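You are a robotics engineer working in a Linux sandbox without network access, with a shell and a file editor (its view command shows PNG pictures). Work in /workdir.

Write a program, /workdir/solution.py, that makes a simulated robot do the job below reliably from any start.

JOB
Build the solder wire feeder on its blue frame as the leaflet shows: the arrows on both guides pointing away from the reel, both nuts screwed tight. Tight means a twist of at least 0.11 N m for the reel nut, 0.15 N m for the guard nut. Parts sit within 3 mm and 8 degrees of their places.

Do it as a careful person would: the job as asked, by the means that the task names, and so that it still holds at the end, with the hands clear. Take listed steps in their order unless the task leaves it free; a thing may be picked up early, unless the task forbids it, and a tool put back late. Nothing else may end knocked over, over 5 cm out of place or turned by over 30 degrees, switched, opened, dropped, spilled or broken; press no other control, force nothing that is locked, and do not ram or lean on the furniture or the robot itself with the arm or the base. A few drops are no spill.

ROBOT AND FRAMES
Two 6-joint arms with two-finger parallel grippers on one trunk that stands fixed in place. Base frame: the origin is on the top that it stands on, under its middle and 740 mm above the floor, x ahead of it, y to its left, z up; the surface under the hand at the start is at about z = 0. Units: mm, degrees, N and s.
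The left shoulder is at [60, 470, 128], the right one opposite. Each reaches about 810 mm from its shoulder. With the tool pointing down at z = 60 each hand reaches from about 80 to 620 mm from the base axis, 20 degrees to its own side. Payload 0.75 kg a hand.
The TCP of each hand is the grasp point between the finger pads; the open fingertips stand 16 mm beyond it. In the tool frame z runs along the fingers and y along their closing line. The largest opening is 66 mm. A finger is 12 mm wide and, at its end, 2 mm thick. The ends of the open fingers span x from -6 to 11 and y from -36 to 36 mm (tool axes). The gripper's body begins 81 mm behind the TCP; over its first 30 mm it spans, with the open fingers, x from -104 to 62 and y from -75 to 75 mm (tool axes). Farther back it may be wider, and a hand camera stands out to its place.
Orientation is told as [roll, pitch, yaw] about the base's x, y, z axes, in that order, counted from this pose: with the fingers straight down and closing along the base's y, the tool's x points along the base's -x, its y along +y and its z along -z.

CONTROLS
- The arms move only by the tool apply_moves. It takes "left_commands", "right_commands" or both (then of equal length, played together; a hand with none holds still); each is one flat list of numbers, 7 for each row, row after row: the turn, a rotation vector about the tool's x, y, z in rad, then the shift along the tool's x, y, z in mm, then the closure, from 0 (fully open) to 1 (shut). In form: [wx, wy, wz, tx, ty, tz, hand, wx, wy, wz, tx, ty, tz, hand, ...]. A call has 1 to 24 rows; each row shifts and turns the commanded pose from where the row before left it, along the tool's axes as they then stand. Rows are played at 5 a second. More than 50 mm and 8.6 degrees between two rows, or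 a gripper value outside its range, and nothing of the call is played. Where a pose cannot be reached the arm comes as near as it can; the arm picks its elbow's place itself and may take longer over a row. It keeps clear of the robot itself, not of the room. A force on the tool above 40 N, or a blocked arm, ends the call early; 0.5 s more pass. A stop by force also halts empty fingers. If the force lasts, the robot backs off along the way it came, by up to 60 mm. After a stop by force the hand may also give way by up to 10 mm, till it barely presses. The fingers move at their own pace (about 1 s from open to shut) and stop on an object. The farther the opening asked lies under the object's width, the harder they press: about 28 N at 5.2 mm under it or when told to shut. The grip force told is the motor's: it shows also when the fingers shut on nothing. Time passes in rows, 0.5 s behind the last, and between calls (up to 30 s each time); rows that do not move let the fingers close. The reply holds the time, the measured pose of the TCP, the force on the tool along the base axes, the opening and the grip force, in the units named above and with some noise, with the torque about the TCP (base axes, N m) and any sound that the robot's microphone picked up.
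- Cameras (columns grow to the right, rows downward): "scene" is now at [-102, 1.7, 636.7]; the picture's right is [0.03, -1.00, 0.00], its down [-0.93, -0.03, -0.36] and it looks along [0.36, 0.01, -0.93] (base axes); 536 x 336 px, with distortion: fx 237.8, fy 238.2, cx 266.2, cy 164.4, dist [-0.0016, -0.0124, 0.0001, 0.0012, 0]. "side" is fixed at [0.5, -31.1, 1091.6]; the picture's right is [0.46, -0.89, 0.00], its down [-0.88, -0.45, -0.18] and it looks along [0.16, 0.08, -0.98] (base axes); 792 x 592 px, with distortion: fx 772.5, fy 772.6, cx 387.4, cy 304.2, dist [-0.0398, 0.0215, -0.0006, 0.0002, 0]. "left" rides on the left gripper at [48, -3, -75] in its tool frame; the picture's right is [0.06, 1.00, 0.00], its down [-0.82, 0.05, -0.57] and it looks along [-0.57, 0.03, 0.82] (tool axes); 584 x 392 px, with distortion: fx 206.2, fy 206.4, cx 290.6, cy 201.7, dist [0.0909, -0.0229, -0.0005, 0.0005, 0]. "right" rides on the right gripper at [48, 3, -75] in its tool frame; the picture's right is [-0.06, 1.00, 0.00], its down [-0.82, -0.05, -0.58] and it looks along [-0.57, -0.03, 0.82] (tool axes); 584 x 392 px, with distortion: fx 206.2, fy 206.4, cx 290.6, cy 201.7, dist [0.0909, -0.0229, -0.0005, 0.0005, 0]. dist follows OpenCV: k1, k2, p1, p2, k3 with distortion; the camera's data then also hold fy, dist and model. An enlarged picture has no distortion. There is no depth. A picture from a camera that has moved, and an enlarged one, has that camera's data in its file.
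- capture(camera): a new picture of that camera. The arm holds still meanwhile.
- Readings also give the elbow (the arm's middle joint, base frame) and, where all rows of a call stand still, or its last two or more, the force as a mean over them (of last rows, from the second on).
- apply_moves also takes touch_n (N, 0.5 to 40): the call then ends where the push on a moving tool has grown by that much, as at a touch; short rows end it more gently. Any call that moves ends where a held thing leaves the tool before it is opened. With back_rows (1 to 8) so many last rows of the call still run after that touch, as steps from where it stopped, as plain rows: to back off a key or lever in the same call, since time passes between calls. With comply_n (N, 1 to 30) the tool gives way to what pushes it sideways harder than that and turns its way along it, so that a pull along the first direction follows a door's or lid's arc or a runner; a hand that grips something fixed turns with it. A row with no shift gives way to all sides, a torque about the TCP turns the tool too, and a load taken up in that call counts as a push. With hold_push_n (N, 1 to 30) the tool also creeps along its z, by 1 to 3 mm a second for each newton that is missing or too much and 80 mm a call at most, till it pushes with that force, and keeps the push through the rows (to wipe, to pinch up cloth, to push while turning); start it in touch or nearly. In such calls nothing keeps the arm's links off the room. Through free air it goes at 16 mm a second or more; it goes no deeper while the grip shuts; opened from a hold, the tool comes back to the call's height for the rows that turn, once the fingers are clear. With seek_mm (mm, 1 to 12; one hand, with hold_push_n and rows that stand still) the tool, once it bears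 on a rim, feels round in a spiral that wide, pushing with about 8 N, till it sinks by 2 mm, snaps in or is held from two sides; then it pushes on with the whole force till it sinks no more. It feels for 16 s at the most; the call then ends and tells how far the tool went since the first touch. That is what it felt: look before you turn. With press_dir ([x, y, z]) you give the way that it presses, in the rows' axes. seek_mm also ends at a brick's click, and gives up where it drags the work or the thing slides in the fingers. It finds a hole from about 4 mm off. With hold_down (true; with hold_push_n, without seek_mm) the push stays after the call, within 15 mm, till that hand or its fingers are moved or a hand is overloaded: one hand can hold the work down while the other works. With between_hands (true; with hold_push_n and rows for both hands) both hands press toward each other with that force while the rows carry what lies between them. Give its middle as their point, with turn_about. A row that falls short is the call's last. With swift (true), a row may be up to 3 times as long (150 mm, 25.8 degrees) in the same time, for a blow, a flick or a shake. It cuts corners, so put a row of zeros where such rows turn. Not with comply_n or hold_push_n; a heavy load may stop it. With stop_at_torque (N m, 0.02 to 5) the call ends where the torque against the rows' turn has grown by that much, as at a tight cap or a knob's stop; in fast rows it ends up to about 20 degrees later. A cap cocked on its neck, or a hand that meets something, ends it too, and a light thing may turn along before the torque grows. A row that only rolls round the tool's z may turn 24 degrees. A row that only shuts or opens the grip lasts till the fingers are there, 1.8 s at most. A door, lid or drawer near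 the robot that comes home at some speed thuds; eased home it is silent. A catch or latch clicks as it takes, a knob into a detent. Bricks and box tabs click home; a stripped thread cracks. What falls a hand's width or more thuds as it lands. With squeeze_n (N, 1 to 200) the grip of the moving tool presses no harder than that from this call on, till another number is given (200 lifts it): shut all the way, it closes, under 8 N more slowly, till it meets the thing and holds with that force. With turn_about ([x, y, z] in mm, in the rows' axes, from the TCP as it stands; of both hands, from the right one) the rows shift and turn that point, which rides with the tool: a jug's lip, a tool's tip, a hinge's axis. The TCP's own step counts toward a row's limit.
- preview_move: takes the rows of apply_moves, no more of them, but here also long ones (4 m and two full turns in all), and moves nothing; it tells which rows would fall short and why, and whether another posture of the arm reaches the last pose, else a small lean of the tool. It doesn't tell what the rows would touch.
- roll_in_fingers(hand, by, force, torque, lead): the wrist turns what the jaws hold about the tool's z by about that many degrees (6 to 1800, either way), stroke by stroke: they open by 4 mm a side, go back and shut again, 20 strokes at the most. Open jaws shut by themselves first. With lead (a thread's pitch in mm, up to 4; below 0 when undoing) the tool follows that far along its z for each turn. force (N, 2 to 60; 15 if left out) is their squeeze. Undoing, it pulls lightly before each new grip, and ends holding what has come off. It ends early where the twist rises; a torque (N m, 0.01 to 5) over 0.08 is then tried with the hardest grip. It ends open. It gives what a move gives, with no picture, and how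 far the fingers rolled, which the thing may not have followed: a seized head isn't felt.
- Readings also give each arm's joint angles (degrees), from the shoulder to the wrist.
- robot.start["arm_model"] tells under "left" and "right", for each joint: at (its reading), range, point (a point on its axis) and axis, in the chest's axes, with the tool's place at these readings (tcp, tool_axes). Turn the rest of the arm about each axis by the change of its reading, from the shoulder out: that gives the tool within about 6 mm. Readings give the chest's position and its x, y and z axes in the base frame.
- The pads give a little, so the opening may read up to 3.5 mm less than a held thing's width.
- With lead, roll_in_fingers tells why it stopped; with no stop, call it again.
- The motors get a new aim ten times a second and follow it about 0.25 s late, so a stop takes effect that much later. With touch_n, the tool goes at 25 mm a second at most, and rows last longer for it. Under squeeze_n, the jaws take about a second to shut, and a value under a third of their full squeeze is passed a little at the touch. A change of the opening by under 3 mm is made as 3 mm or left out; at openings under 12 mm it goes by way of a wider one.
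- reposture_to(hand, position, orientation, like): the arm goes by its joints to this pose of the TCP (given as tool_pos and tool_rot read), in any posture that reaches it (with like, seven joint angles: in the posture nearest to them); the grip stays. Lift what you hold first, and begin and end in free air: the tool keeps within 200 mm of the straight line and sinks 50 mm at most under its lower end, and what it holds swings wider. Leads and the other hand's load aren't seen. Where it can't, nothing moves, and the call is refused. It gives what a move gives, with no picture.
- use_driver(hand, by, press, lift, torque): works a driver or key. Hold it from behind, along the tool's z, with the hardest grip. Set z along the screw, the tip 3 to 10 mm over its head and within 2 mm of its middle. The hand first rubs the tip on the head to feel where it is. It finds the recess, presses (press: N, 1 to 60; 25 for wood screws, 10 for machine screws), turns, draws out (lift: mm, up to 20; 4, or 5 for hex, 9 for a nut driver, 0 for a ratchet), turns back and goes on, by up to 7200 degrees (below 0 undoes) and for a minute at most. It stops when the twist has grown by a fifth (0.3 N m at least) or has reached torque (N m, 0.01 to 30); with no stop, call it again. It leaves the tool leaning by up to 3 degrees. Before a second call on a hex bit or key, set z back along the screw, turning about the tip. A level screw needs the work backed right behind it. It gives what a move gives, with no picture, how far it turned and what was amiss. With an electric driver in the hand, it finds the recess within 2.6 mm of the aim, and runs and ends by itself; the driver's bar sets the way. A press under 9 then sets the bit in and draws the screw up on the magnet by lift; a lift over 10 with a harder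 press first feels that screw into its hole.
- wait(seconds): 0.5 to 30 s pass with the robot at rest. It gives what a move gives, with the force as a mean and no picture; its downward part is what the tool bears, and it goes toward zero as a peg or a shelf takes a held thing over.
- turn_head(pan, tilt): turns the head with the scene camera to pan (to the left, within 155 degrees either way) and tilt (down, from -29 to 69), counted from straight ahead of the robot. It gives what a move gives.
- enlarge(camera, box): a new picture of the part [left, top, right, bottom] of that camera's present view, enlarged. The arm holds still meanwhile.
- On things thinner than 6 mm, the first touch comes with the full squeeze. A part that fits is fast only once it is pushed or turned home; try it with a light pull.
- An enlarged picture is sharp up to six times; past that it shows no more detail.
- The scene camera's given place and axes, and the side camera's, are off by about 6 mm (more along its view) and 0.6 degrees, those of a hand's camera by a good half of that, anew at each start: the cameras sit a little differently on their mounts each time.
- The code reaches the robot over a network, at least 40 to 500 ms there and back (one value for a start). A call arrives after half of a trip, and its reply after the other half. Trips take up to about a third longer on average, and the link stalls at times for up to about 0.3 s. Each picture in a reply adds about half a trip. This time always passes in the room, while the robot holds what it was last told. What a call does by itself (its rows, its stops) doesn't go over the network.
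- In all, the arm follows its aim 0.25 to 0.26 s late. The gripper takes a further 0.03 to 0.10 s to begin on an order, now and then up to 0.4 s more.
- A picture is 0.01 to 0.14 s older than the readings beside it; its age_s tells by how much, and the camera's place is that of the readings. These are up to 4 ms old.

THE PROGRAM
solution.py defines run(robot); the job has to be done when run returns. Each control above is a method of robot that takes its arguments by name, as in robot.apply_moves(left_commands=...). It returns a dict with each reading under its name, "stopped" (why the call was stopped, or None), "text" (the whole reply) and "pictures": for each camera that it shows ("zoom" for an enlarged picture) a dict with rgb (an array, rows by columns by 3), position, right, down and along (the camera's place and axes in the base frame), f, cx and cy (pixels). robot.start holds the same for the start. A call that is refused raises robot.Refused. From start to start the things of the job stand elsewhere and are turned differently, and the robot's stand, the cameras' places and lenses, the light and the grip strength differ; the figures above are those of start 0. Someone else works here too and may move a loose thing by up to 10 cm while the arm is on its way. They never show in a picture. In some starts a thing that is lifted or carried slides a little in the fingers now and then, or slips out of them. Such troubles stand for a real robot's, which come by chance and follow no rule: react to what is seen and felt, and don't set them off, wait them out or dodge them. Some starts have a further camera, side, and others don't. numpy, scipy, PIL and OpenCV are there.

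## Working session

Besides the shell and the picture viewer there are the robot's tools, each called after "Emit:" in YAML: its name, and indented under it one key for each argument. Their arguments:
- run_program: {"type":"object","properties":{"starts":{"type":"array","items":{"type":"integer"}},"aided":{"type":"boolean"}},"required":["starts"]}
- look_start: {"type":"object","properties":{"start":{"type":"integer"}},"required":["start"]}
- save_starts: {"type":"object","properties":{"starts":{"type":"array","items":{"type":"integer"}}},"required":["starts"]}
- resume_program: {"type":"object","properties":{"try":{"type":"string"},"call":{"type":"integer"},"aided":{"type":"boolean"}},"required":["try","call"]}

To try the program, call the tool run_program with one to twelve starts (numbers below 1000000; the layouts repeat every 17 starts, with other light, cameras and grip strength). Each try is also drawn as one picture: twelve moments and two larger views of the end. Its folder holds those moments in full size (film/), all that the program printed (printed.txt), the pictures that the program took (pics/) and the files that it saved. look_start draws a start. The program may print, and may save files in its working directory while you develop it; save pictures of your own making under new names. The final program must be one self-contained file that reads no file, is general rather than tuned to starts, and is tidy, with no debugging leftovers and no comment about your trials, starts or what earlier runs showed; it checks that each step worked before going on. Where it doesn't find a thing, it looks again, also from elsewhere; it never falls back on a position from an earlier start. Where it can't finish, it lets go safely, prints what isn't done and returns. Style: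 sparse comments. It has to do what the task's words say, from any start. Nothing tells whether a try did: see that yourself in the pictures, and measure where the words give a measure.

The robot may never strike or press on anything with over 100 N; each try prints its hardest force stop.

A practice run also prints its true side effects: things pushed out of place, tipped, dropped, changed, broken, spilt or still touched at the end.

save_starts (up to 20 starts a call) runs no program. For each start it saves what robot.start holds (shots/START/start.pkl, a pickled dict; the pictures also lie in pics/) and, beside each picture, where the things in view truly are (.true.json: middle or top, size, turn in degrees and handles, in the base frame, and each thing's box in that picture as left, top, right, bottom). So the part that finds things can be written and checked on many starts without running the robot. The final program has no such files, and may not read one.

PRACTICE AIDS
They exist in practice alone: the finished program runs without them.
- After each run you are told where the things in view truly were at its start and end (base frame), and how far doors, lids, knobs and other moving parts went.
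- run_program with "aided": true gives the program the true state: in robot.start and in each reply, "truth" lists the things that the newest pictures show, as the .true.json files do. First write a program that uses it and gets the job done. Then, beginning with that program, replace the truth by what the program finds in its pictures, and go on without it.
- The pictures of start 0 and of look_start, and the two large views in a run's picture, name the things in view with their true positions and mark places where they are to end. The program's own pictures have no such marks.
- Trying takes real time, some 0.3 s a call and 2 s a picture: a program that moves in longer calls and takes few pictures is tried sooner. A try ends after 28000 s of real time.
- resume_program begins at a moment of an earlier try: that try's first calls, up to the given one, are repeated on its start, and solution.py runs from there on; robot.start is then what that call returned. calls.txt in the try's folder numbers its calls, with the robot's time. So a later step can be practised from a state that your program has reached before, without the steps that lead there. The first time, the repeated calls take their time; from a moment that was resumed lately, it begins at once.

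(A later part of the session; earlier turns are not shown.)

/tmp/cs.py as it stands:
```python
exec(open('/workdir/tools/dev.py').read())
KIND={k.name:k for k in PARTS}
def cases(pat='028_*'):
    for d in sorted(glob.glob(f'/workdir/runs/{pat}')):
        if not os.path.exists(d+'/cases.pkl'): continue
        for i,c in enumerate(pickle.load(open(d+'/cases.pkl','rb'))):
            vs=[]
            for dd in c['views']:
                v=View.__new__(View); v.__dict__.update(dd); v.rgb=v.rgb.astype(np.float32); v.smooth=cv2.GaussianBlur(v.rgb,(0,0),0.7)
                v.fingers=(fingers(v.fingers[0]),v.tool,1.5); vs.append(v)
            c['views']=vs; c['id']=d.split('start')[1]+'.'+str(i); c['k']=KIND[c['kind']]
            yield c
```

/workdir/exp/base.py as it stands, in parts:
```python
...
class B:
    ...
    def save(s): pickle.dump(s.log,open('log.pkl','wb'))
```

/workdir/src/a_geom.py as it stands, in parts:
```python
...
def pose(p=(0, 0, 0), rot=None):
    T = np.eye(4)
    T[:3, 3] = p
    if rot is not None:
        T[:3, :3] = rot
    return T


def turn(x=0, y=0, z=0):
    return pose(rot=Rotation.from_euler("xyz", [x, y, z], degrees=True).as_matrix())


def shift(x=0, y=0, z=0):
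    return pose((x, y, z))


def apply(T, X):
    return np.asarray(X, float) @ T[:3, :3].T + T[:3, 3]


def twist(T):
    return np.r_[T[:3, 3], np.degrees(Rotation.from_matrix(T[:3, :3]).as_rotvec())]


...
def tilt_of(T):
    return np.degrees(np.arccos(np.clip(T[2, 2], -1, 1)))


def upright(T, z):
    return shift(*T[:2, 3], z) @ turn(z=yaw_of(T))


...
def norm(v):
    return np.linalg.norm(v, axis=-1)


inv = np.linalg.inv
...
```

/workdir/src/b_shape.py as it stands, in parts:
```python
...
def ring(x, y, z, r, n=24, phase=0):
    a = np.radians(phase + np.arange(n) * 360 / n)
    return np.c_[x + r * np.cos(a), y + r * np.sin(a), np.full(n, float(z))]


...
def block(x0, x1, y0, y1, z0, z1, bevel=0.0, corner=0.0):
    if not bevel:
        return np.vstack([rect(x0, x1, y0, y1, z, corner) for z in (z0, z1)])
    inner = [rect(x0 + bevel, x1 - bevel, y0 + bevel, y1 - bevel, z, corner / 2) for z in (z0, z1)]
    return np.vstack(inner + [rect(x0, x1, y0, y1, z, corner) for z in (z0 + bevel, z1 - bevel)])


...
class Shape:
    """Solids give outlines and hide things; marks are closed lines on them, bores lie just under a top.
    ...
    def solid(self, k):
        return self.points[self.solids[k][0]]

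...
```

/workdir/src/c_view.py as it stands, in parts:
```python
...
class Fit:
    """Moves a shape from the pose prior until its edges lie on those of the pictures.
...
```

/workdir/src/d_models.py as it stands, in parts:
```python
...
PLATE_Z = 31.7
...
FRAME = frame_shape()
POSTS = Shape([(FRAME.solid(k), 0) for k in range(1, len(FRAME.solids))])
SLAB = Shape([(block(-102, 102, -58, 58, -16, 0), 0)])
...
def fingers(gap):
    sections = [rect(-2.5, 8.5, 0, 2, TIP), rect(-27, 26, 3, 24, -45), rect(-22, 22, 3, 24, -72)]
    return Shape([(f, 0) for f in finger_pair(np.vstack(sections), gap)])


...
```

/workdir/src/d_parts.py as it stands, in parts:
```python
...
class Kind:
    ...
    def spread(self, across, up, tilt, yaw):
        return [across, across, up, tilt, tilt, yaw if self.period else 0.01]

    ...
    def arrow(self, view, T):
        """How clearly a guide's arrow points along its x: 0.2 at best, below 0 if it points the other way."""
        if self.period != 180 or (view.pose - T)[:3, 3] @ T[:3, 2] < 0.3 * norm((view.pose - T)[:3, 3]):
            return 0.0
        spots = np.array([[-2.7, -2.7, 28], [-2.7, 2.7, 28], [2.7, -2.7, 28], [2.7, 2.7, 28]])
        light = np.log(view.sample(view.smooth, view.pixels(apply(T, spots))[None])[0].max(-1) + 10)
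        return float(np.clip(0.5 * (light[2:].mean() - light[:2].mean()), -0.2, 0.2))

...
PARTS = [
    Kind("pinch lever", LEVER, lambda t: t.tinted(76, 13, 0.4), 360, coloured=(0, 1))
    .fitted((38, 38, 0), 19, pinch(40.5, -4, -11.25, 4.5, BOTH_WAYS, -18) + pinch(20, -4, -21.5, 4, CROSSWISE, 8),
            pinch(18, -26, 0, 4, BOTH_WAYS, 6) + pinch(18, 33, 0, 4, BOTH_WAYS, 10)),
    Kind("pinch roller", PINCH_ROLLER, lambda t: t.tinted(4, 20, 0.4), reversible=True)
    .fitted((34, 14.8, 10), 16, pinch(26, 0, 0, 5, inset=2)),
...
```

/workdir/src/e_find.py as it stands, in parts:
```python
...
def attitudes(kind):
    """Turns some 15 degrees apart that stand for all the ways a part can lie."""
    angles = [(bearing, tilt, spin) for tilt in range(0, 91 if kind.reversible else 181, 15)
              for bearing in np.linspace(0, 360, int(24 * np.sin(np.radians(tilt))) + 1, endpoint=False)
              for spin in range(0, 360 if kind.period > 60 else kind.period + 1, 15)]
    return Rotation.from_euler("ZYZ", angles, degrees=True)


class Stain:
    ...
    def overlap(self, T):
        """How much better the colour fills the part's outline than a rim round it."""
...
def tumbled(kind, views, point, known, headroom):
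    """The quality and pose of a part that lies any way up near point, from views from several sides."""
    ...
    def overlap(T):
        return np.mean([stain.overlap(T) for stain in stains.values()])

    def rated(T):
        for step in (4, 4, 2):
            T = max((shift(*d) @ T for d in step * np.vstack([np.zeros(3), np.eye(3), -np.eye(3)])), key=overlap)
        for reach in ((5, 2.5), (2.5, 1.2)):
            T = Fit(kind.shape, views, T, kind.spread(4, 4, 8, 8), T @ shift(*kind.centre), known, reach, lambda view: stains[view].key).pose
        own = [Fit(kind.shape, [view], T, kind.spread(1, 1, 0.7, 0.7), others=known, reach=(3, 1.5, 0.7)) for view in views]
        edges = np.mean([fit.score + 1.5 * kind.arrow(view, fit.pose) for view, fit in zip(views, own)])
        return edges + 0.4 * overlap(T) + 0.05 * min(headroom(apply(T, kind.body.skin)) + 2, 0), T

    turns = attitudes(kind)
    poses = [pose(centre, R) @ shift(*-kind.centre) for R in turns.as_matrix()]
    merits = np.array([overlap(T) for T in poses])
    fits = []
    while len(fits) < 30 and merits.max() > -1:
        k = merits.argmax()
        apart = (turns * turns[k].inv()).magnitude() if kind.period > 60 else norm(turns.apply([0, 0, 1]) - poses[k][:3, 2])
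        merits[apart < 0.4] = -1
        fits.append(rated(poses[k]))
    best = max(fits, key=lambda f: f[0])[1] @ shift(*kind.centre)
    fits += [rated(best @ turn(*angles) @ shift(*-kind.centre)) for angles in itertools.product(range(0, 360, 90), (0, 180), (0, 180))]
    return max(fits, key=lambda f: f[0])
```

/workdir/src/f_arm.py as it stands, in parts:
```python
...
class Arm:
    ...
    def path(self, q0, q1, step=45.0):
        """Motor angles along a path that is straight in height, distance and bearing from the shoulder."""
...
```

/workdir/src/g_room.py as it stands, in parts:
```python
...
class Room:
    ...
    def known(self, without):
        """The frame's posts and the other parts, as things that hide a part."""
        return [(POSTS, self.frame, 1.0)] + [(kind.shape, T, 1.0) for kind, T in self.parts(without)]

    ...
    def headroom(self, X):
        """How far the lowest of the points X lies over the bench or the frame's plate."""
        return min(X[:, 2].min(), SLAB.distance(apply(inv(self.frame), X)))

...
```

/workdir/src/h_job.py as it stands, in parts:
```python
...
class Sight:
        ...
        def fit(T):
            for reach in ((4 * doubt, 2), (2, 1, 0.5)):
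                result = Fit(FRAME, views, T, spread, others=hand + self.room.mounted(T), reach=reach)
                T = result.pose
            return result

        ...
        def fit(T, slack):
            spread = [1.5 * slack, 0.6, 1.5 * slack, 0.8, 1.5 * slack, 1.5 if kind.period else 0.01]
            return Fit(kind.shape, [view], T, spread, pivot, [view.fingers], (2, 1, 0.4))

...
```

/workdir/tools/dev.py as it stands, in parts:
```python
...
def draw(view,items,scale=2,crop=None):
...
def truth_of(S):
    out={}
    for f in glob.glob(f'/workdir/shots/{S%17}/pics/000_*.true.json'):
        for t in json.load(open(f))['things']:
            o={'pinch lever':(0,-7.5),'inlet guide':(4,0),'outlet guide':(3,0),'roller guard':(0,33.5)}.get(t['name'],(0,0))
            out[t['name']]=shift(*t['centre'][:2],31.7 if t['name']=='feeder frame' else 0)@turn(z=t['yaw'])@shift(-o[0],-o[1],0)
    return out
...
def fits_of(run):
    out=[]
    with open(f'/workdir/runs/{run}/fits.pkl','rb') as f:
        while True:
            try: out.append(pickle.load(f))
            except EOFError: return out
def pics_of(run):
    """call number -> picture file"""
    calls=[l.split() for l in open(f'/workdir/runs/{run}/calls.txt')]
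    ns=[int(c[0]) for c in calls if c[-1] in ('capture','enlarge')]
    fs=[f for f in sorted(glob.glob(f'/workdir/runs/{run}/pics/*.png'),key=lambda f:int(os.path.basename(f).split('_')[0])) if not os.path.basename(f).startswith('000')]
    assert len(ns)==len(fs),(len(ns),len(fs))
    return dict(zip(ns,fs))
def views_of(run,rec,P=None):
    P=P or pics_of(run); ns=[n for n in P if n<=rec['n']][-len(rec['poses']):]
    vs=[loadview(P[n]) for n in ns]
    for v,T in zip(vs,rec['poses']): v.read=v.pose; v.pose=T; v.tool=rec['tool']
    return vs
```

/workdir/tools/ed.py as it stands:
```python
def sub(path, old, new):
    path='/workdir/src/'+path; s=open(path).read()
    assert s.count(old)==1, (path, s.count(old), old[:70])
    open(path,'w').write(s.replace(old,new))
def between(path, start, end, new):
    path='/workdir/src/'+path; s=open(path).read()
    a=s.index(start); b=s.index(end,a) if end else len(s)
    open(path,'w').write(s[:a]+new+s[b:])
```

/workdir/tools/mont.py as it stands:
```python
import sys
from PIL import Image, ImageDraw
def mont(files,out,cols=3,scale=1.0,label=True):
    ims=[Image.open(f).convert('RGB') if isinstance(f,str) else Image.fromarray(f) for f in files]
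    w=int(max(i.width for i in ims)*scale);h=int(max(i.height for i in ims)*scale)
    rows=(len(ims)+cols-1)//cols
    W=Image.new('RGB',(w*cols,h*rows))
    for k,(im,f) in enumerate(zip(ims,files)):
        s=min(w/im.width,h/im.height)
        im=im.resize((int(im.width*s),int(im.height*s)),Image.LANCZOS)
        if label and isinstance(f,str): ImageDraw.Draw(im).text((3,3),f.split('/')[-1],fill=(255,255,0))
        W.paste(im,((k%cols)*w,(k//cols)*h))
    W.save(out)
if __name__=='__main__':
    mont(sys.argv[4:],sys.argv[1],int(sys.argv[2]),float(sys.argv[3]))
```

```bash
cd /workdir/runs; python3 ../tools/mont.py /tmp/m.jpg 1 1 029_start51/v475_study.jpg 029_start56/v238_study.jpg 029_start59/v1100_study.jpg 029_start59/v1195_study.jpg; for r in 029_*; do echo $r; grep -E "INJECT|LOST|study|TROUBLE" $r/log.txt | grep -v slipped | cut -c1-110 | head -16; done
```

```text
029_start51
[ 76  128] TROUBLE the pinch lever is not where it was
[260  346] INJECT drop inlet guide [ 26. 129.  72.] frame [ -96. -137.   40.]
[286  389] study [ 24. 126.  10.] 1.39 at [ 26. 130.  14.] tilt 1
[451  575] INJECT drop guard nut [ 97. -49. 149.] frame [ 82. -58. 117.]
[475  606] study [ 90. -42.  10.] 0.51 at [ 90. -36.  11.] tilt 91
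[484  628] study [188. -60.  46.] 0.32 at [188. -53.  45.] tilt 80
[494  652] study [ 506. -432.   10.] 0.07 at [ 521. -436.    5.] tilt 172
[506  680] study [157. -61.  46.] 0.35 at [191. -49.  43.] tilt 59
[517  705] study [197. -28.  46.] 0.23 at [191. -47.  40.] tilt 57
[530  736] study [192.  33.  46.] 0.33 at [191.  29.  44.] tilt 74
[553  778] study [ 656. -244.   10.] 0.07 at [ 644. -245.   25.] tilt 59
[562  796] study [ 656. -286.   10.] 0.03 at [ 653. -287.   12.] tilt 30
[571  816] study [ 656. -370.   10.] 0.03 at [ 661. -377.   14.] tilt 51
029_start52
[134  203] INJECT drop pinch roller [ 224. -108.   38.] frame [  -5. -174.    6.]
[158  242] study [ 218. -106.   10.] 1.03 at [ 226. -106.    9.] tilt 1
[263  383] INJECT drop drive roller [284.  49. 105.] frame [ 34. -11.  73.]
[287  423] study [288.  32.  46.] 0.97 at [282.  32.  54.] tilt 76
[300  455] LOST [249. 191.  77.] 0.0
[322  492] study [242. 186.  10.] 1.03 at [242. 186.   8.] tilt 0
[336  517] LOST [256. 140. 150.] 0.0
[358  553] study [242. 168.  10.] 1.02 at [243. 168.   8.] tilt 0
[579  815] INJECT drop guard nut [ 321. -215.   52.] frame [ 108. -267.   21.]
[603  847] study [ 326. -218.   10.] 1.04 at [ 321. -215.   12.] tilt 1
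[761 1098] INJECT drop cork brake disc [188.  94.  74.] frame [-66.  22.  42.]
[786 1131] study [ 168. -544.   10.] 0.27 at [ 164. -550.   19.] tilt 62
[796 1157] study [ 224. -544.   10.] 0.15 at [ 238. -556.   17.] tilt 44
[806 1184] study [ 282. -544.   10.] 0.15 at [ 307. -558.   13.] tilt 29
[821 1222] study [ 468. -526.   10.] 0.16 at [ 471. -557.   17.] tilt 40
[830 1246] study [ 196. -528.   10.] 0.22 at [ 191. -548.   18.] tilt 51
029_start53
[179  275] INJECT drop pinch roller [126. -57.  52.] frame [-126.  -90.   20.]
[203  321] study [120. -56.  10.] 1.09 at [127. -59.   9.] tilt 179
[274  420] INJECT drop drive roller [283.  28.  78.] frame [ 34. -11.  47.]
[298  461] study [300.  30.  46.] 0.98 at [282.  29.  60.] tilt 13
[473  681] INJECT drop roller guard [ 298. -114.   90.] frame [  43. -155.   59.]
[497  719] study [340. -94.  10.] 1.03 at [338. -96.   3.] tilt 0
[566  808] INJECT drop guard nut [166. -61. 124.] frame [-88. -95.  92.]
[590  845] study [222. -56.  10.] 1.05 at [217. -56.  13.] tilt 0
[596  861] TROUBLE the guard nut is not where it was
[618  896] study [170. -50.  10.] 1.07 at [165. -49.  12.] tilt 1
029_start54
[ 85  125] INJECT drop pinch lever [403. 258.  39.] frame [-246. -247.    8.]
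[109  163] study [390. 278.  10.] 1.00 at [390. 271.   5.] tilt 2
[215  292] INJECT drop pinch roller [ 359. -182.  130.] frame [ 15. 112.  98.]
[239  326] study [ 348. -178.   10.] 1.09 at [ 355. -180.    8.] tilt 179
[303  395] INJECT drop drive roller [ 189. -252.   79.] frame [197.  85.  47.]
[327  430] study [ 188. -252.   10.] 1.01 at [ 188. -252.    9.] tilt 1
[389  499] INJECT drop inlet guide [ 338. -182.  119.] frame [ 33. 102.  87.]
[413  532] study [ 350. -238.   10.] 0.94 at [ 335. -230.   13.] tilt 180
[459  602] study [ 374. -190.   10.] 1.13 at [ 372. -182.   11.] tilt 77
[502  663] study [ 322. -290.   10.] 1.38 at [ 314. -288.   14.] tilt 1
029_start55
[ 84  120] INJECT drop pinch lever [379. 310.  40.] frame [-242.  162.    9.]
[108  156] study [382. 336.  10.] 1.00 at [377. 335.   5.] tilt 2
[330  390] INJECT drop outlet guide [226. -13.  50.] frame [76.  2. 18.]
[354  424] study [218. -11.  46.] 1.32 at [226. -12.  46.] tilt 0
[439  514] INJECT drop guard nut [331.  26.  88.] frame [ 40. 108.  56.]
[463  543] study [314.  22.  10.] 0.85 at [311.  24.  14.] tilt 90
[510  607] study [348.  16.  10.] 0.99 at [345.  18.  14.] tilt 52
[698  859] INJECT drop cork brake disc [242. 131.  99.] frame [-66.  22.  67.]
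[722  887] study [235. 129.  46.] 1.10 at [243. 131.  39.] tilt 1
029_start56
[ 87  137] INJECT drop pinch lever [130. 325.  92.] frame [169. 172.  60.]
[111  178] study [134. 328.  10.] 0.99 at [130. 328.   4.] tilt 2
[214  331] INJECT drop pinch roller [294. -55.  41.] frame [ -59. -170.   10.]
[238  371] study [282. -58.  10.] 0.37 at [295. -56.   8.] tilt 131
[249  399] study [532. 460.  10.] 0.35 at [533. 470.  20.] tilt 90
[259  424] study [558. 570.  10.] 0.27 at [544. 565.  16.] tilt 98
[274  462] study [552. 596.  10.] 0.23 at [543. 596.  17.] tilt 85
[289  496] study [634. 452.  10.] 0.20 at [629. 462.  30.] tilt 84
[298  515] study [668. 506.  10.] 0.29 at [692. 503.  19.] tilt 56
[311  542] study [ 636. -266.   10.] 0.32 at [ 632. -277.   12.] tilt 57
[324  574] study [538. 504.  10.] 0.34 at [550. 504.  13.] tilt 90
[333  598] study [518. 620.  10.] 0.29 at [532. 624.  17.] tilt 98
[355  644] study [550. 546.  10.] 0.33 at [549. 546.  12.] tilt 95
[364  665] study [626. 674.  10.] 0.25 at [626. 655.  43.] tilt 83
029_start57
[177  222] LOST [233.  93.  96.] 0.0
[199  255] study [230. 113.  46.] 1.01 at [244. 118.  41.] tilt 178
[260  322] TROUBLE the drive roller is not where it was
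[287  356] INJECT drop drive roller [119. -51.  37.] frame [-109.  122.    5.]
[311  393] study [116. -54.  10.] 1.01 at [118. -49.   9.] tilt 0
[377  467] INJECT drop inlet guide [334.  97. 119.] frame [ 43. -89.  87.]
[401  500] study [354. 100.  10.] 1.21 at [335.  93.  15.] tilt 1
[691  800] INJECT drop guard nut [144. -55. 126.] frame [-113.   98.   94.]
[715  826] study [ -58. -124.   10.] 1.07 at [ -54. -121.   13.] tilt 1
[950 1114] INJECT drop wire reel [236. 126. 112.] frame [70.  8. 80.]
[974 1141] study [261. 147.  46.] 0.79 at [229. 129.  83.] tilt 180
[1077 1238] TROUBLE the reel nut is not where it was
029_start58
[289  327] INJECT drop outlet guide [290.  -7. 120.] frame [20. -5. 89.]
[313  362] study [297. -11.  46.] 1.31 at [288. -14.  64.] tilt 24
[437  486] INJECT drop guard nut [306. -45. 123.] frame [-21. -26.  91.]
[461  514] study [332. -86.  46.] 0.91 at [332. -85.  40.] tilt 179
[507  578] study [ 258. -194.   10.] 0.91 at [ 253. -190.   13.] tilt 90
[556  642] study [ 164. -202.   10.] 1.09 at [ 161. -199.   11.] tilt 0
[706  846] INJECT drop cork brake disc [ 82. 275. 130.] frame [282. 223.  98.]
[730  873] study [ 86. 284.  10.] 1.02 at [ 82. 274.   7.] tilt 1
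[852  994] INJECT drop wire reel [139.  29.  89.] frame [ 40. 145.  58.]
[876 1023] study [156.  34.  10.] 1.04 at [143.  28.  18.] tilt 180
029_start59
[125  154] LOST [337. 404.  46.] 0.0
[147  184] study [328. 400.  10.] 0.99 at [334. 396.   4.] tilt 2
[392  422] INJECT drop inlet guide [ 267. -161.   45.] frame [-220. -116.   14.]
[416  454] study [ 276. -156.   10.] 1.34 at [ 266. -160.   14.] tilt 0
[601  636] INJECT drop roller guard [ 266. -105.  130.] frame [-168.  -97.   98.]
[625  665] study [232. -88.  10.] 1.02 at [232. -91.   1.] tilt 1
[731  774] INJECT drop guard nut [ 100. -125.   49.] frame [-243.   52.   17.]
[756  802] study [ 110. -136.   10.] 0.96 at [ 104. -134.   14.] tilt 52
[1076 1153] INJECT drop reel nut [263. 196. 125.] frame [115.   8.  93.]
[1100 1177] study [249. 189.  46.] 0.50 at [263. 190.  12.] tilt 2
[1110 1201] study [202. 170.  10.] 0.40 at [249. 199.  35.] tilt 76
[1120 1226] study [188. 134.  10.] 0.01 at [188. 135.  13.] tilt 63
[1131 1250] study [264. 194.  10.] 0.54 at [263. 189.  12.] tilt 2
[1142 1273] study [ 624. -276.   10.] 0.04 at [ 622. -286.   14.] tilt 90
[1151 1289] study [ 724. -396.   10.] 0.55 at [ 760. -412.   58.] tilt 117
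[1164 1316] study [303. 102.  46.] -0.01 at [305. 111.  15.] tilt 64
029_start60
[131  172] TROUBLE the pinch roller is not where it was
[161  205] INJECT drop pinch roller [ 392. -149.   51.] frame [ 217. -145.   19.]
[185  240] study [ 408. -170.   10.] 1.08 at [ 396. -158.   14.] tilt 90
[231  310] study [ 344. -264.   10.] 1.05 at [ 350. -261.    9.] tilt 179
[355  442] INJECT drop inlet guide [415. 212.  45.] frame [263. 203.  14.]
[379  475] study [418. 222.  10.] 1.23 at [418. 216.  11.] tilt 1
[751  896] INJECT drop wire reel [ 99.  11. 110.] frame [-65.  24.  78.]
[776  925] study [ 56. 164.  10.] 1.08 at [ 49. 148.  17.] tilt 180
029_start61
[ 85  132] INJECT drop pinch lever [235. 291.  41.] frame [   2. -211.    9.]
[109  170] study [256. 294.  10.] 0.99 at [250. 302.   4.] tilt 1
[164  237] TROUBLE the pinch roller is not where it was
[191  271] INJECT drop pinch roller [310.  16. 126.] frame [-138.   39.   95.]
[215  307] study [318.  28.  10.] 1.05 at [314.  29.  13.] tilt 90
[261  378] study [ 286. -346.   10.] 1.04 at [ 299. -350.   10.] tilt 179
[492  628] INJECT drop roller guard [ 283. -182.   54.] frame [-161.  237.   22.]
[516  659] study [ 310. -216.   10.] 0.99 at [ 315. -213.    2.] tilt 0
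[797  995] INJECT drop wire reel [360. 219.  63.] frame [-138. -171.   31.]
[821 1023] study [366. 222.  10.] 1.05 at [345. 216.  17.] tilt 180
029_start62
[188  214] INJECT drop drive roller [248. -92. 127.] frame [152.  71.  96.]
[212  249] study [217.   6.  46.] 0.20 at [226.   2.  45.] tilt 87
[222  272] study [224.  51.  46.] 0.24 at [233.  48.  47.] tilt 166
[235  302] study [225. -19.  46.] 0.23 at [228.   6.  46.] tilt 95
[254  339] study [ 590. -514.   10.] 0.39 at [ 612. -520.   18.] tilt 91
[263  359] study [ 628. -546.   10.] 0.36 at [ 638. -547.   18.] tilt 70
[280  395] study [ 386. -312.   10.] -1.35 at [ 381. -262.  -19.] tilt 15
[291  415] study [   6. -178.   10.] 1.03 at [   8. -182.   13.] tilt 90
[339  490] study [  92. -212.   10.] 1.04 at [ 100. -215.    8.] tilt 0
[516  658] INJECT drop roller guard [ 352. -115.   53.] frame [159. 178.  21.]
[540  688] study [ 334. -158.   10.] 1.06 at [ 351. -157.    3.] tilt 0
[733  920] INJECT drop cork brake disc [249. 148. 133.] frame [-86.  39. 101.]
[757  946] study [238. 151.  46.] 0.96 at [248. 146.  38.] tilt 0
[830 1013] INJECT drop wire reel [219. 141. 111.] frame [-77.  10.  80.]
[854 1038] study [162. 244.  10.] 1.02 at [158. 239.  18.] tilt 180
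```

View /tmp/m.jpg

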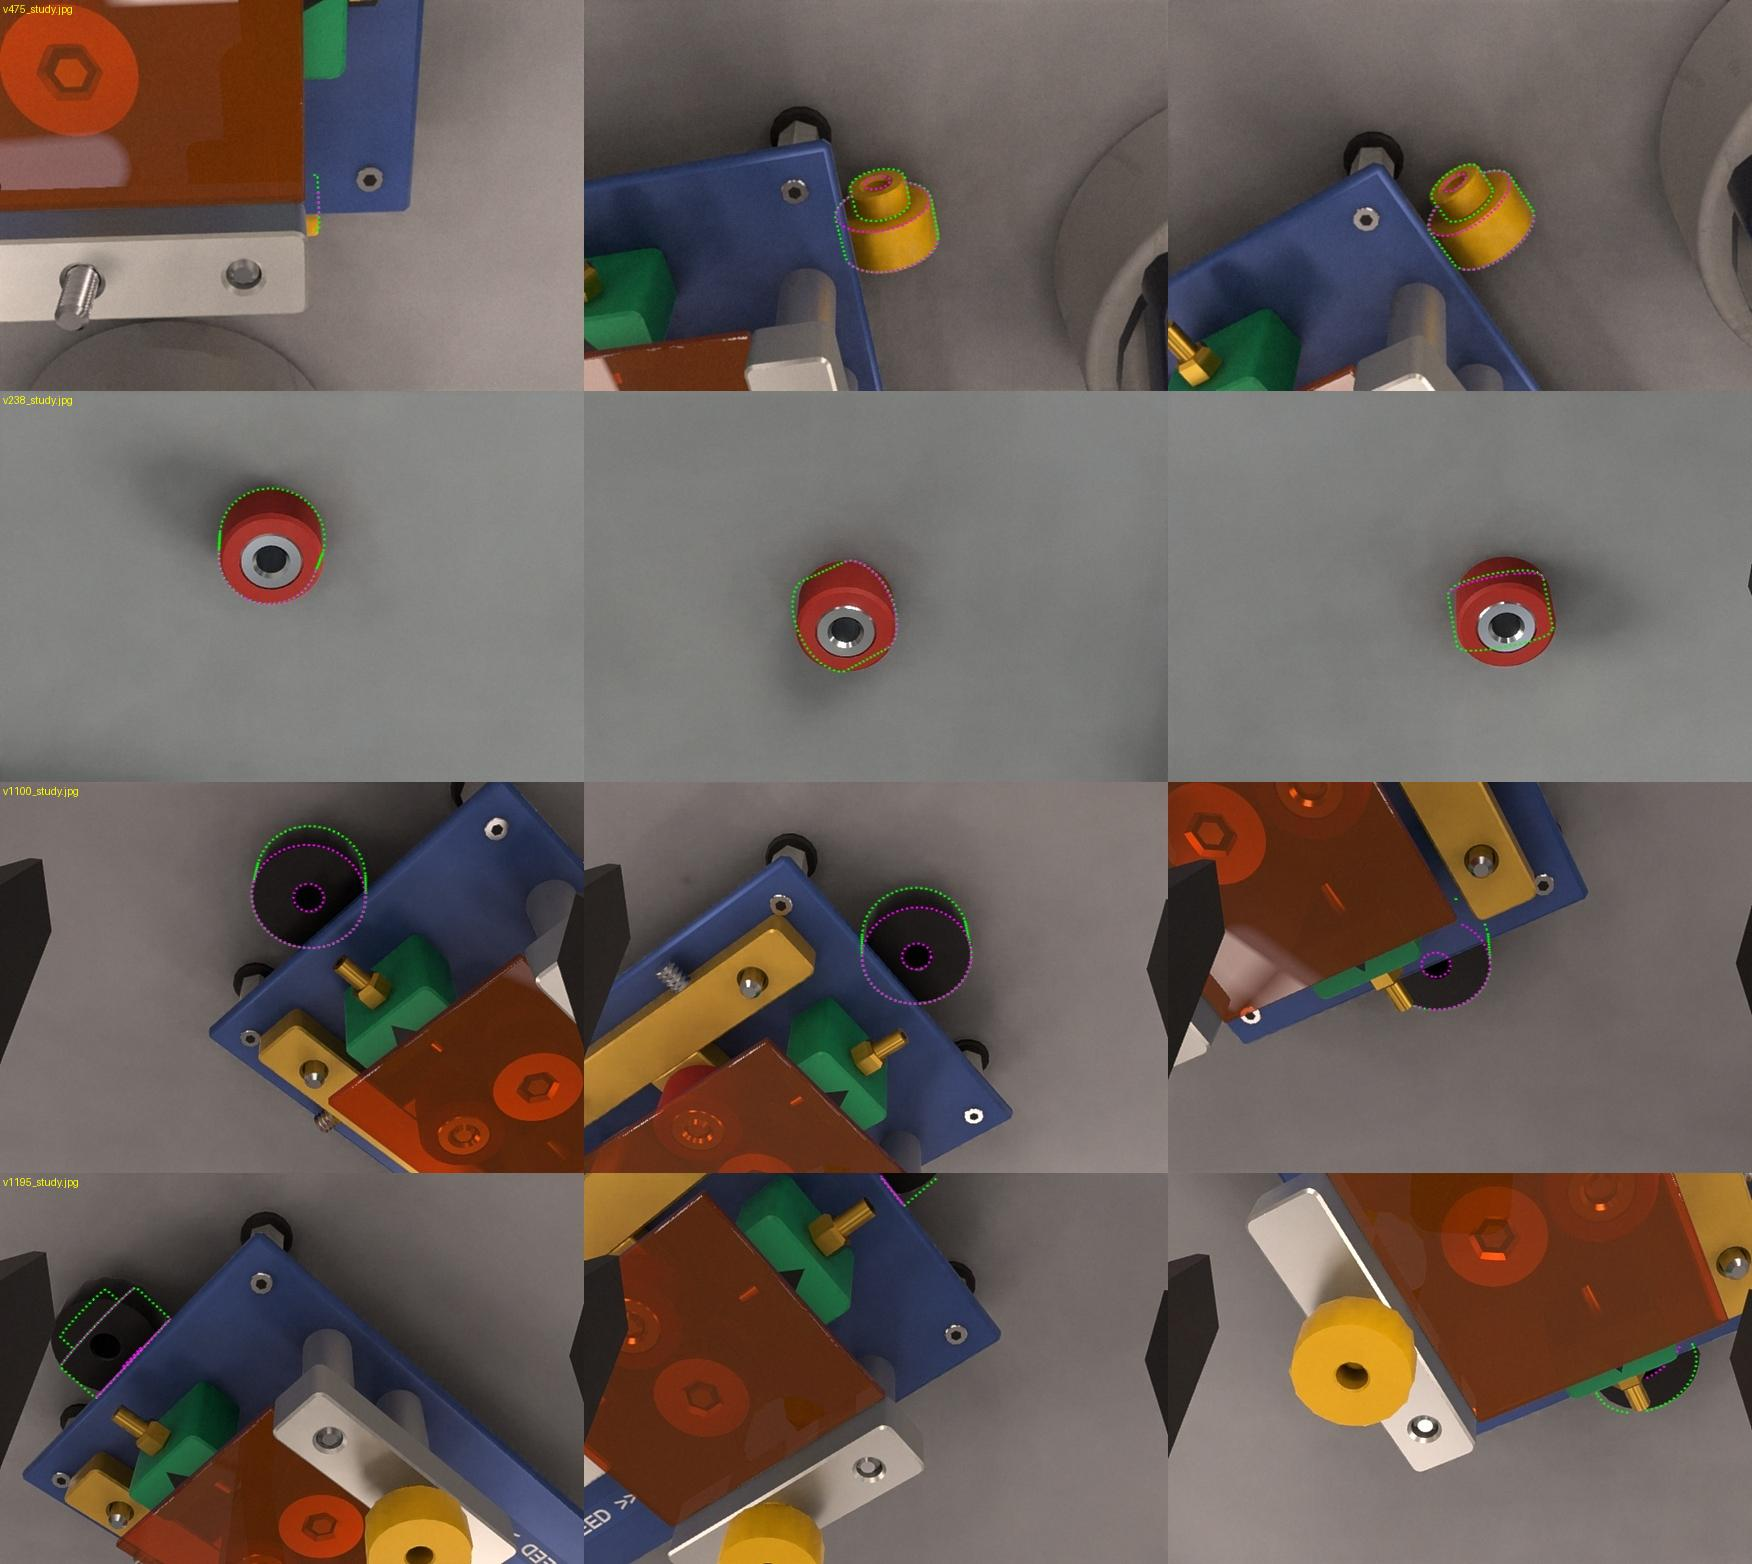

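```bash
cd /workdir; cat > /tmp/cs2.py <<'E'
exec(open('/tmp/cs.py').read())
import re
def studies(pat='029_*',limit=99):
    for d in sorted(glob.glob(f'/workdir/runs/{pat}')):
        run=os.path.basename(d); S=int(run.split('start')[1]); P=pics_of(run); tr=truth_of(S)
        logs={int(m[1]):(np.array(m[2].split(),float),float(m[3])) for m in re.finditer(r'\[\s*(\d+)\s+\d+\] study \[(.*?)\] (\S+)',open(d+'/log.txt').read())}
        frame=None; bad=0
        for rec in fits_of(run):
            if rec['tag']=='frame': frame=upright(rec['T'][0],PLATE_Z)
            if rec['tag']!='study': continue
            point,q=logs[rec['n']]; k=KIND[rec['kind']]
            bad+=q<0.62
            if (S==52 and rec['n']>780) or (q<0.62 and bad>limit): continue
            vs=views_of(run,rec,P); mount=inv(rec['tool'])@rec['poses'][0]
            for v in vs: v.tool=v.pose@inv(mount); v.fingers=(fingers(round(rec['gap'])),v.tool,1.5)
            i=PARTS.index(k); room=Room(None,[]); room.frame=frame; room.seated=PARTS[:i]; room.loose={p:tr[p.name] for p in PARTS[i+1:]}
            yield dict(id=f"{S}.{rec['n']}",k=k,views=vs,room=room,point=point,q=q,T=rec['T'][0])
def old():
    TUM={**pickle.load(open('/tmp/tum0.pkl','rb')),**pickle.load(open('/tmp/tum1.pkl','rb'))}
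    for c in cases():
        room=Room(None,[]); room.frame=c['frame']; room.loose={KIND[n]:T for n,T in c['loose'].items() if n!=c['k'].name}
        yield dict(id=c['id'],k=c['k'],views=c['views'][1:],room=room,point=c['guess'],q=9,T=TUM[c['id']],truth=c['truth'])
E
cat > /tmp/c10.py <<'E'
exec(open('/tmp/cs2.py').read())
import itertools
want=sys.argv[2:]
for i,c in enumerate(itertools.chain(studies(limit=7),old())):
    if (c['id'] not in want) if want else i%2!=int(sys.argv[1]): continue
    k=c['k']; t0=time.time(); q,T=tumbled(k,c['views'],c['point'],c['room'].known(k),c['room'].headroom)
    a=np.degrees(np.arccos(np.clip(T[:3,2]@c['T'][:3,2],-1,1))); a=min(a,180-a) if k.reversible else a
    if k.period>60: a=norm(twist(inv(T)@c['T'])[3:])
    d=norm(apply(T,k.centre)-apply(c['T'],k.centre))
    print(c['id'],k.name[:11],f"q {c['q']:.2f}>{q:.2f} d {d:.0f} a {a:.0f} tilt {tilt_of(T):.0f}",c.get('truth',{}).get('tilt',''),apply(T,k.centre).round(),f'{time.time()-t0:.0f}s','*'*int(d>4 or a>12),flush=True)
    if want: Image.fromarray(np.hstack([draw(v,[(k.shape,T,c['room'].known(k))],1) for v in c['views']])).save(f"/tmp/s_{c['id']}.png")
E
python3 - <<'E'
import sys; sys.path.insert(0,'/workdir/tools')
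from ed import *
sub('d_models.py',"""POSTS = Shape([(FRAME.solid(k), 0) for k in range(1, len(FRAME.solids))])""","""SCREEN = Shape([(block(-102, 102, -58, 58, -5, -3), 0)] + [(FRAME.solid(k), 0) for k in range(1, len(FRAME.solids))])""")
sub('g_room.py','''        """The frame's posts and the other parts, as things that hide a part."""
        return [(POSTS,''','''        """The frame and the other parts, as things that hide a part."""
        return [(SCREEN,''')
between('e_find.py',"    def rated(T):\n        for step in (4, 4, 2)","    turns = attitudes(kind)",'''    def shifted(T):
        for step in (4, 4, 2):
            T = max((shift(*d) @ T for d in step * np.vstack([np.zeros(3), np.eye(3), -np.eye(3)])), key=overlap)
        return T

    def rated(T, tilt=8):
        for reach in ((5, 2.5), (2.5, 1.2)):
            T = Fit(kind.shape, views, T, kind.spread(4, 4, tilt, 8), T @ shift(*kind.centre), known, reach, lambda v: stains[v].key).pose
        own = [Fit(kind.shape, [view], T, kind.spread(1, 1, 0.7, 0.7), others=known, reach=(3, 1.5, 0.7)) for view in views]
        merits = [fit.score + 1.5 * kind.arrow(view, fit.pose) + 0.4 * stains[view].overlap(T) for view, fit in zip(views, own)]
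        shown = np.array([fit.count for fit in own])
        return merits @ shown / (shown.sum() + 30) + 0.05 * min(headroom(apply(T, kind.body.skin)) + 2, 0), T

''')
sub('e_find.py',"""    fits = []
    while len(fits) < 30""","""    fits = [rated(shift(*centre + step - kind.centre), 0.5) for step in ring(0, 0, 0, 3, 3)]
    while len(fits) < 33""")
sub('e_find.py',"fits.append(rated(poses[k]))","fits.append(rated(shifted(poses[k])))")
sub('e_find.py',"""    fits += [rated(best @ turn(*angles) @ shift(*-kind.centre)) for angles in itertools.product(range(0, 360, 90), (0, 180), (0, 180))]
""","""    flips = itertools.product(range(0, 360, 90), (0, 180), (0, 180))
    fits += [rated(shifted(best @ turn(*angles) @ shift(*-kind.centre))) for angles in flips]
""")
E
sed -n '/^def tumbled/,$p' src/e_find.py; python3 /tmp/c10.py 0 51.475 56.238 59.1100 59.1195
```

```text
def tumbled(kind, views, point, known, headroom):
    """The quality and pose of a part that lies any way up near point, from views from several sides."""
    stains = {view: Stain(kind, view, known) for view in views}
    steps = np.linspace(-1, 1, 31) * (kind.size + 22)
    grid = point + np.stack(np.meshgrid(steps, steps, steps), -1).reshape(31, -1, 3)
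    hull, core = (np.prod([0.1 + stain.at(grid, blur) for stain in stains.values()], axis=0) for blur in (2, kind.blob))
    core = grid.reshape(-1, 3)[(core / (1 + (norm(grid - point) / 60) ** 2)).argmax()]
    weights = hull ** 2 * (norm(grid - core) < 1.5 * kind.size)
    centre = np.average(grid.reshape(-1, 3), axis=0, weights=weights.ravel())

    def overlap(T):
        return np.mean([stain.overlap(T) for stain in stains.values()])

    def shifted(T):
        for step in (4, 4, 2):
            T = max((shift(*d) @ T for d in step * np.vstack([np.zeros(3), np.eye(3), -np.eye(3)])), key=overlap)
        return T

    def rated(T, tilt=8):
        for reach in ((5, 2.5), (2.5, 1.2)):
            T = Fit(kind.shape, views, T, kind.spread(4, 4, tilt, 8), T @ shift(*kind.centre), known, reach, lambda v: stains[v].key).pose
        own = [Fit(kind.shape, [view], T, kind.spread(1, 1, 0.7, 0.7), others=known, reach=(3, 1.5, 0.7)) for view in views]
        merits = [fit.score + 1.5 * kind.arrow(view, fit.pose) + 0.4 * stains[view].overlap(T) for view, fit in zip(views, own)]
        shown = np.array([fit.count for fit in own])
        return merits @ shown / (shown.sum() + 30) + 0.05 * min(headroom(apply(T, kind.body.skin)) + 2, 0), T

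    turns = attitudes(kind)
    poses = [pose(centre, R) @ shift(*-kind.centre) for R in turns.as_matrix()]
    merits = np.array([overlap(T) for T in poses])
    fits = [rated(shift(*centre + step - kind.centre), 0.5) for step in ring(0, 0, 0, 3, 3)]
    while len(fits) < 33 and merits.max() > -1:
        k = merits.argmax()
        apart = (turns * turns[k].inv()).magnitude() if kind.period > 60 else norm(turns.apply([0, 0, 1]) - poses[k][:3, 2])
        merits[apart < 0.4] = -1
        fits.append(rated(shifted(poses[k])))
    best = max(fits, key=lambda f: f[0])[1] @ shift(*kind.centre)
    flips = itertools.product(range(0, 360, 90), (0, 180), (0, 180))
    fits += [rated(shifted(best @ turn(*angles) @ shift(*-kind.centre))) for angles in flips]
    return max(fits, key=lambda f: f[0])
51.475 guard nut q 0.51>0.72 d 0 a 0 tilt 91  [ 90. -36.  11.] 7s 
56.238 pinch rolle q 0.37>1.02 d 0 a 49 tilt 0  [295. -56.   8.] 8s *
59.1100 reel nut q 0.50>0.58 d 0 a 1 tilt 1  [263. 190.  12.] 8s 
59.1195 reel nut q 0.66>0.21 d 19 a 3 tilt 79  [281. 183.  14.] 7s *
```

```bash
cd /workdir; (python3 /tmp/c10.py 0 > /tmp/o0 2>&1 & python3 /tmp/c10.py 1 > /tmp/o1 2>&1; wait); cat /tmp/o0 /tmp/o1 | sort > /tmp/o; wc -l /tmp/o; awk '{for(i=1;i<=NF;i++) if($i=="q"){split($(i+1),a,">"); if(a[2]<0.85 || $NF=="*") print}}' /tmp/o
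```

```text
Still running in the background as job /tmp/bash_jobs.1000/f4d4f49e2904 (pid 9318).
```

```bash
cat /tmp/bash_jobs.1000/f4d4f49e2904/stdout
```

```text
131 /tmp/o
1.2 guard nut q 9.00>0.83 d 0 a 0 tilt 90 90 [299.  28.  45.] 8s 
1.3 roller guar q 9.00>0.21 d 13 a 144 tilt 16 49 [260.  28.  46.] 11s *
11.1 wire reel q 9.00>0.10 d 12 a 61 tilt 25 90 [272. 210.  29.] 7s *
11.5 guard nut q 9.00>0.73 d 0 a 0 tilt 149 148 [203.  26.  45.] 9s 
2.1 guard nut q 9.00>0.83 d 0 a 0 tilt 178 180 [207.  45.  40.] 8s 
4.3 guard nut q 9.00>0.82 d 0 a 0 tilt 178 180 [423. -27.   8.] 9s 
5.0 guard nut q 9.00>0.67 d 0 a 0 tilt 90 90 [ 474. -185.   13.] 8s 
51.475 guard nut q 0.51>0.72 d 0 a 0 tilt 91  [ 90. -36.  11.] 8s 
51.484 guard nut q 0.32>0.29 d 8 a 6 tilt 85  [196. -53.  49.] 8s *
51.494 guard nut q 0.07>0.06 d 0 a 0 tilt 172  [ 521. -436.    5.] 9s 
51.506 guard nut q 0.35>0.26 d 10 a 83 tilt 88  [195. -55.  49.] 7s *
51.517 guard nut q 0.23>0.24 d 5 a 134 tilt 78  [191. -46.  45.] 6s *
51.530 guard nut q 0.33>0.28 d 8 a 84 tilt 58  [198.  24.  44.] 8s *
51.553 guard nut q 0.07>0.07 d 0 a 0 tilt 59  [ 644. -245.   25.] 8s 
55.463 guard nut q 0.85>0.81 d 0 a 0 tilt 90  [311.  24.  14.] 9s 
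56.238 pinch rolle q 0.37>1.02 d 0 a 49 tilt 0  [295. -56.   8.] 9s *
56.249 pinch rolle q 0.35>0.33 d 0 a 0 tilt 90  [533. 470.  20.] 8s 
56.259 pinch rolle q 0.27>0.29 d 0 a 0 tilt 98  [544. 565.  16.] 7s 
56.274 pinch rolle q 0.23>0.20 d 3 a 26 tilt 70  [543. 599.  16.] 7s *
56.289 pinch rolle q 0.20>0.21 d 21 a 9 tilt 87  [646. 467.  20.] 8s *
56.298 pinch rolle q 0.29>0.28 d 0 a 0 tilt 56  [692. 503.  19.] 7s 
56.311 pinch rolle q 0.32>0.31 d 0 a 0 tilt 57  [ 632. -277.   12.] 8s 
57.974 wire reel q 0.79>0.76 d 0 a 0 tilt 180  [229. 129.  83.] 11s 
59.1100 reel nut q 0.50>0.58 d 0 a 1 tilt 1  [263. 190.  12.] 9s 
59.1110 reel nut q 0.40>0.41 d 15 a 16 tilt 92  [258. 197.  23.] 9s *
59.1120 reel nut q 0.01>-0.02 d 12 a 63 tilt 0  [199. 138.  11.] 7s *
59.1131 reel nut q 0.54>0.60 d 0 a 1 tilt 1  [263. 189.  12.] 9s 
59.1142 reel nut q 0.04>0.03 d 0 a 0 tilt 90  [ 622. -286.   14.] 10s 
59.1151 reel nut q 0.55>0.43 d 34 a 71 tilt 116  [ 785. -405.   36.] 7s *
59.1164 reel nut q -0.01>-0.10 d 4 a 9 tilt 55  [303. 109.  18.] 6s 
59.1195 reel nut q 0.66>0.21 d 19 a 3 tilt 79  [281. 183.  14.] 8s *
59.1307 reel nut q 0.64>0.19 d 19 a 9 tilt 85  [282. 184.  14.] 8s *
6.2 reel nut q 9.00>0.73 d 0 a 0 tilt 176 180 [459.  11.   9.] 9s 
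62.212 drive rolle q 0.20>0.19 d 4 a 86 tilt 1  [228.   4.  43.] 9s *
62.222 drive rolle q 0.24>0.22 d 5 a 57 tilt 117  [229.  49.  49.] 9s *
62.235 drive rolle q 0.23>0.22 d 9 a 84 tilt 1  [228.  -1.  40.] 7s *
62.254 drive rolle q 0.39>0.37 d 0 a 0 tilt 91  [ 612. -520.   18.] 7s 
62.263 drive rolle q 0.36>0.34 d 0 a 0 tilt 70  [ 638. -547.   18.] 10s 
62.280 drive rolle q -1.35>-1.25 d 20 a 15 tilt 0  [ 384. -282.  -19.] 2s *
```

```bash
cd /workdir; python3 /tmp/c10.py 0 11.1 1.3; python3 tools/mont.py /tmp/m.jpg 1 1 /tmp/s_11.1.png /tmp/s_1.3.png
```

```text
1.3 roller guar q 9.00>0.21 d 13 a 144 tilt 16 49 [260.  28.  46.] 9s *
11.1 wire reel q 9.00>0.10 d 12 a 61 tilt 25 90 [272. 210.  29.] 6s *
```

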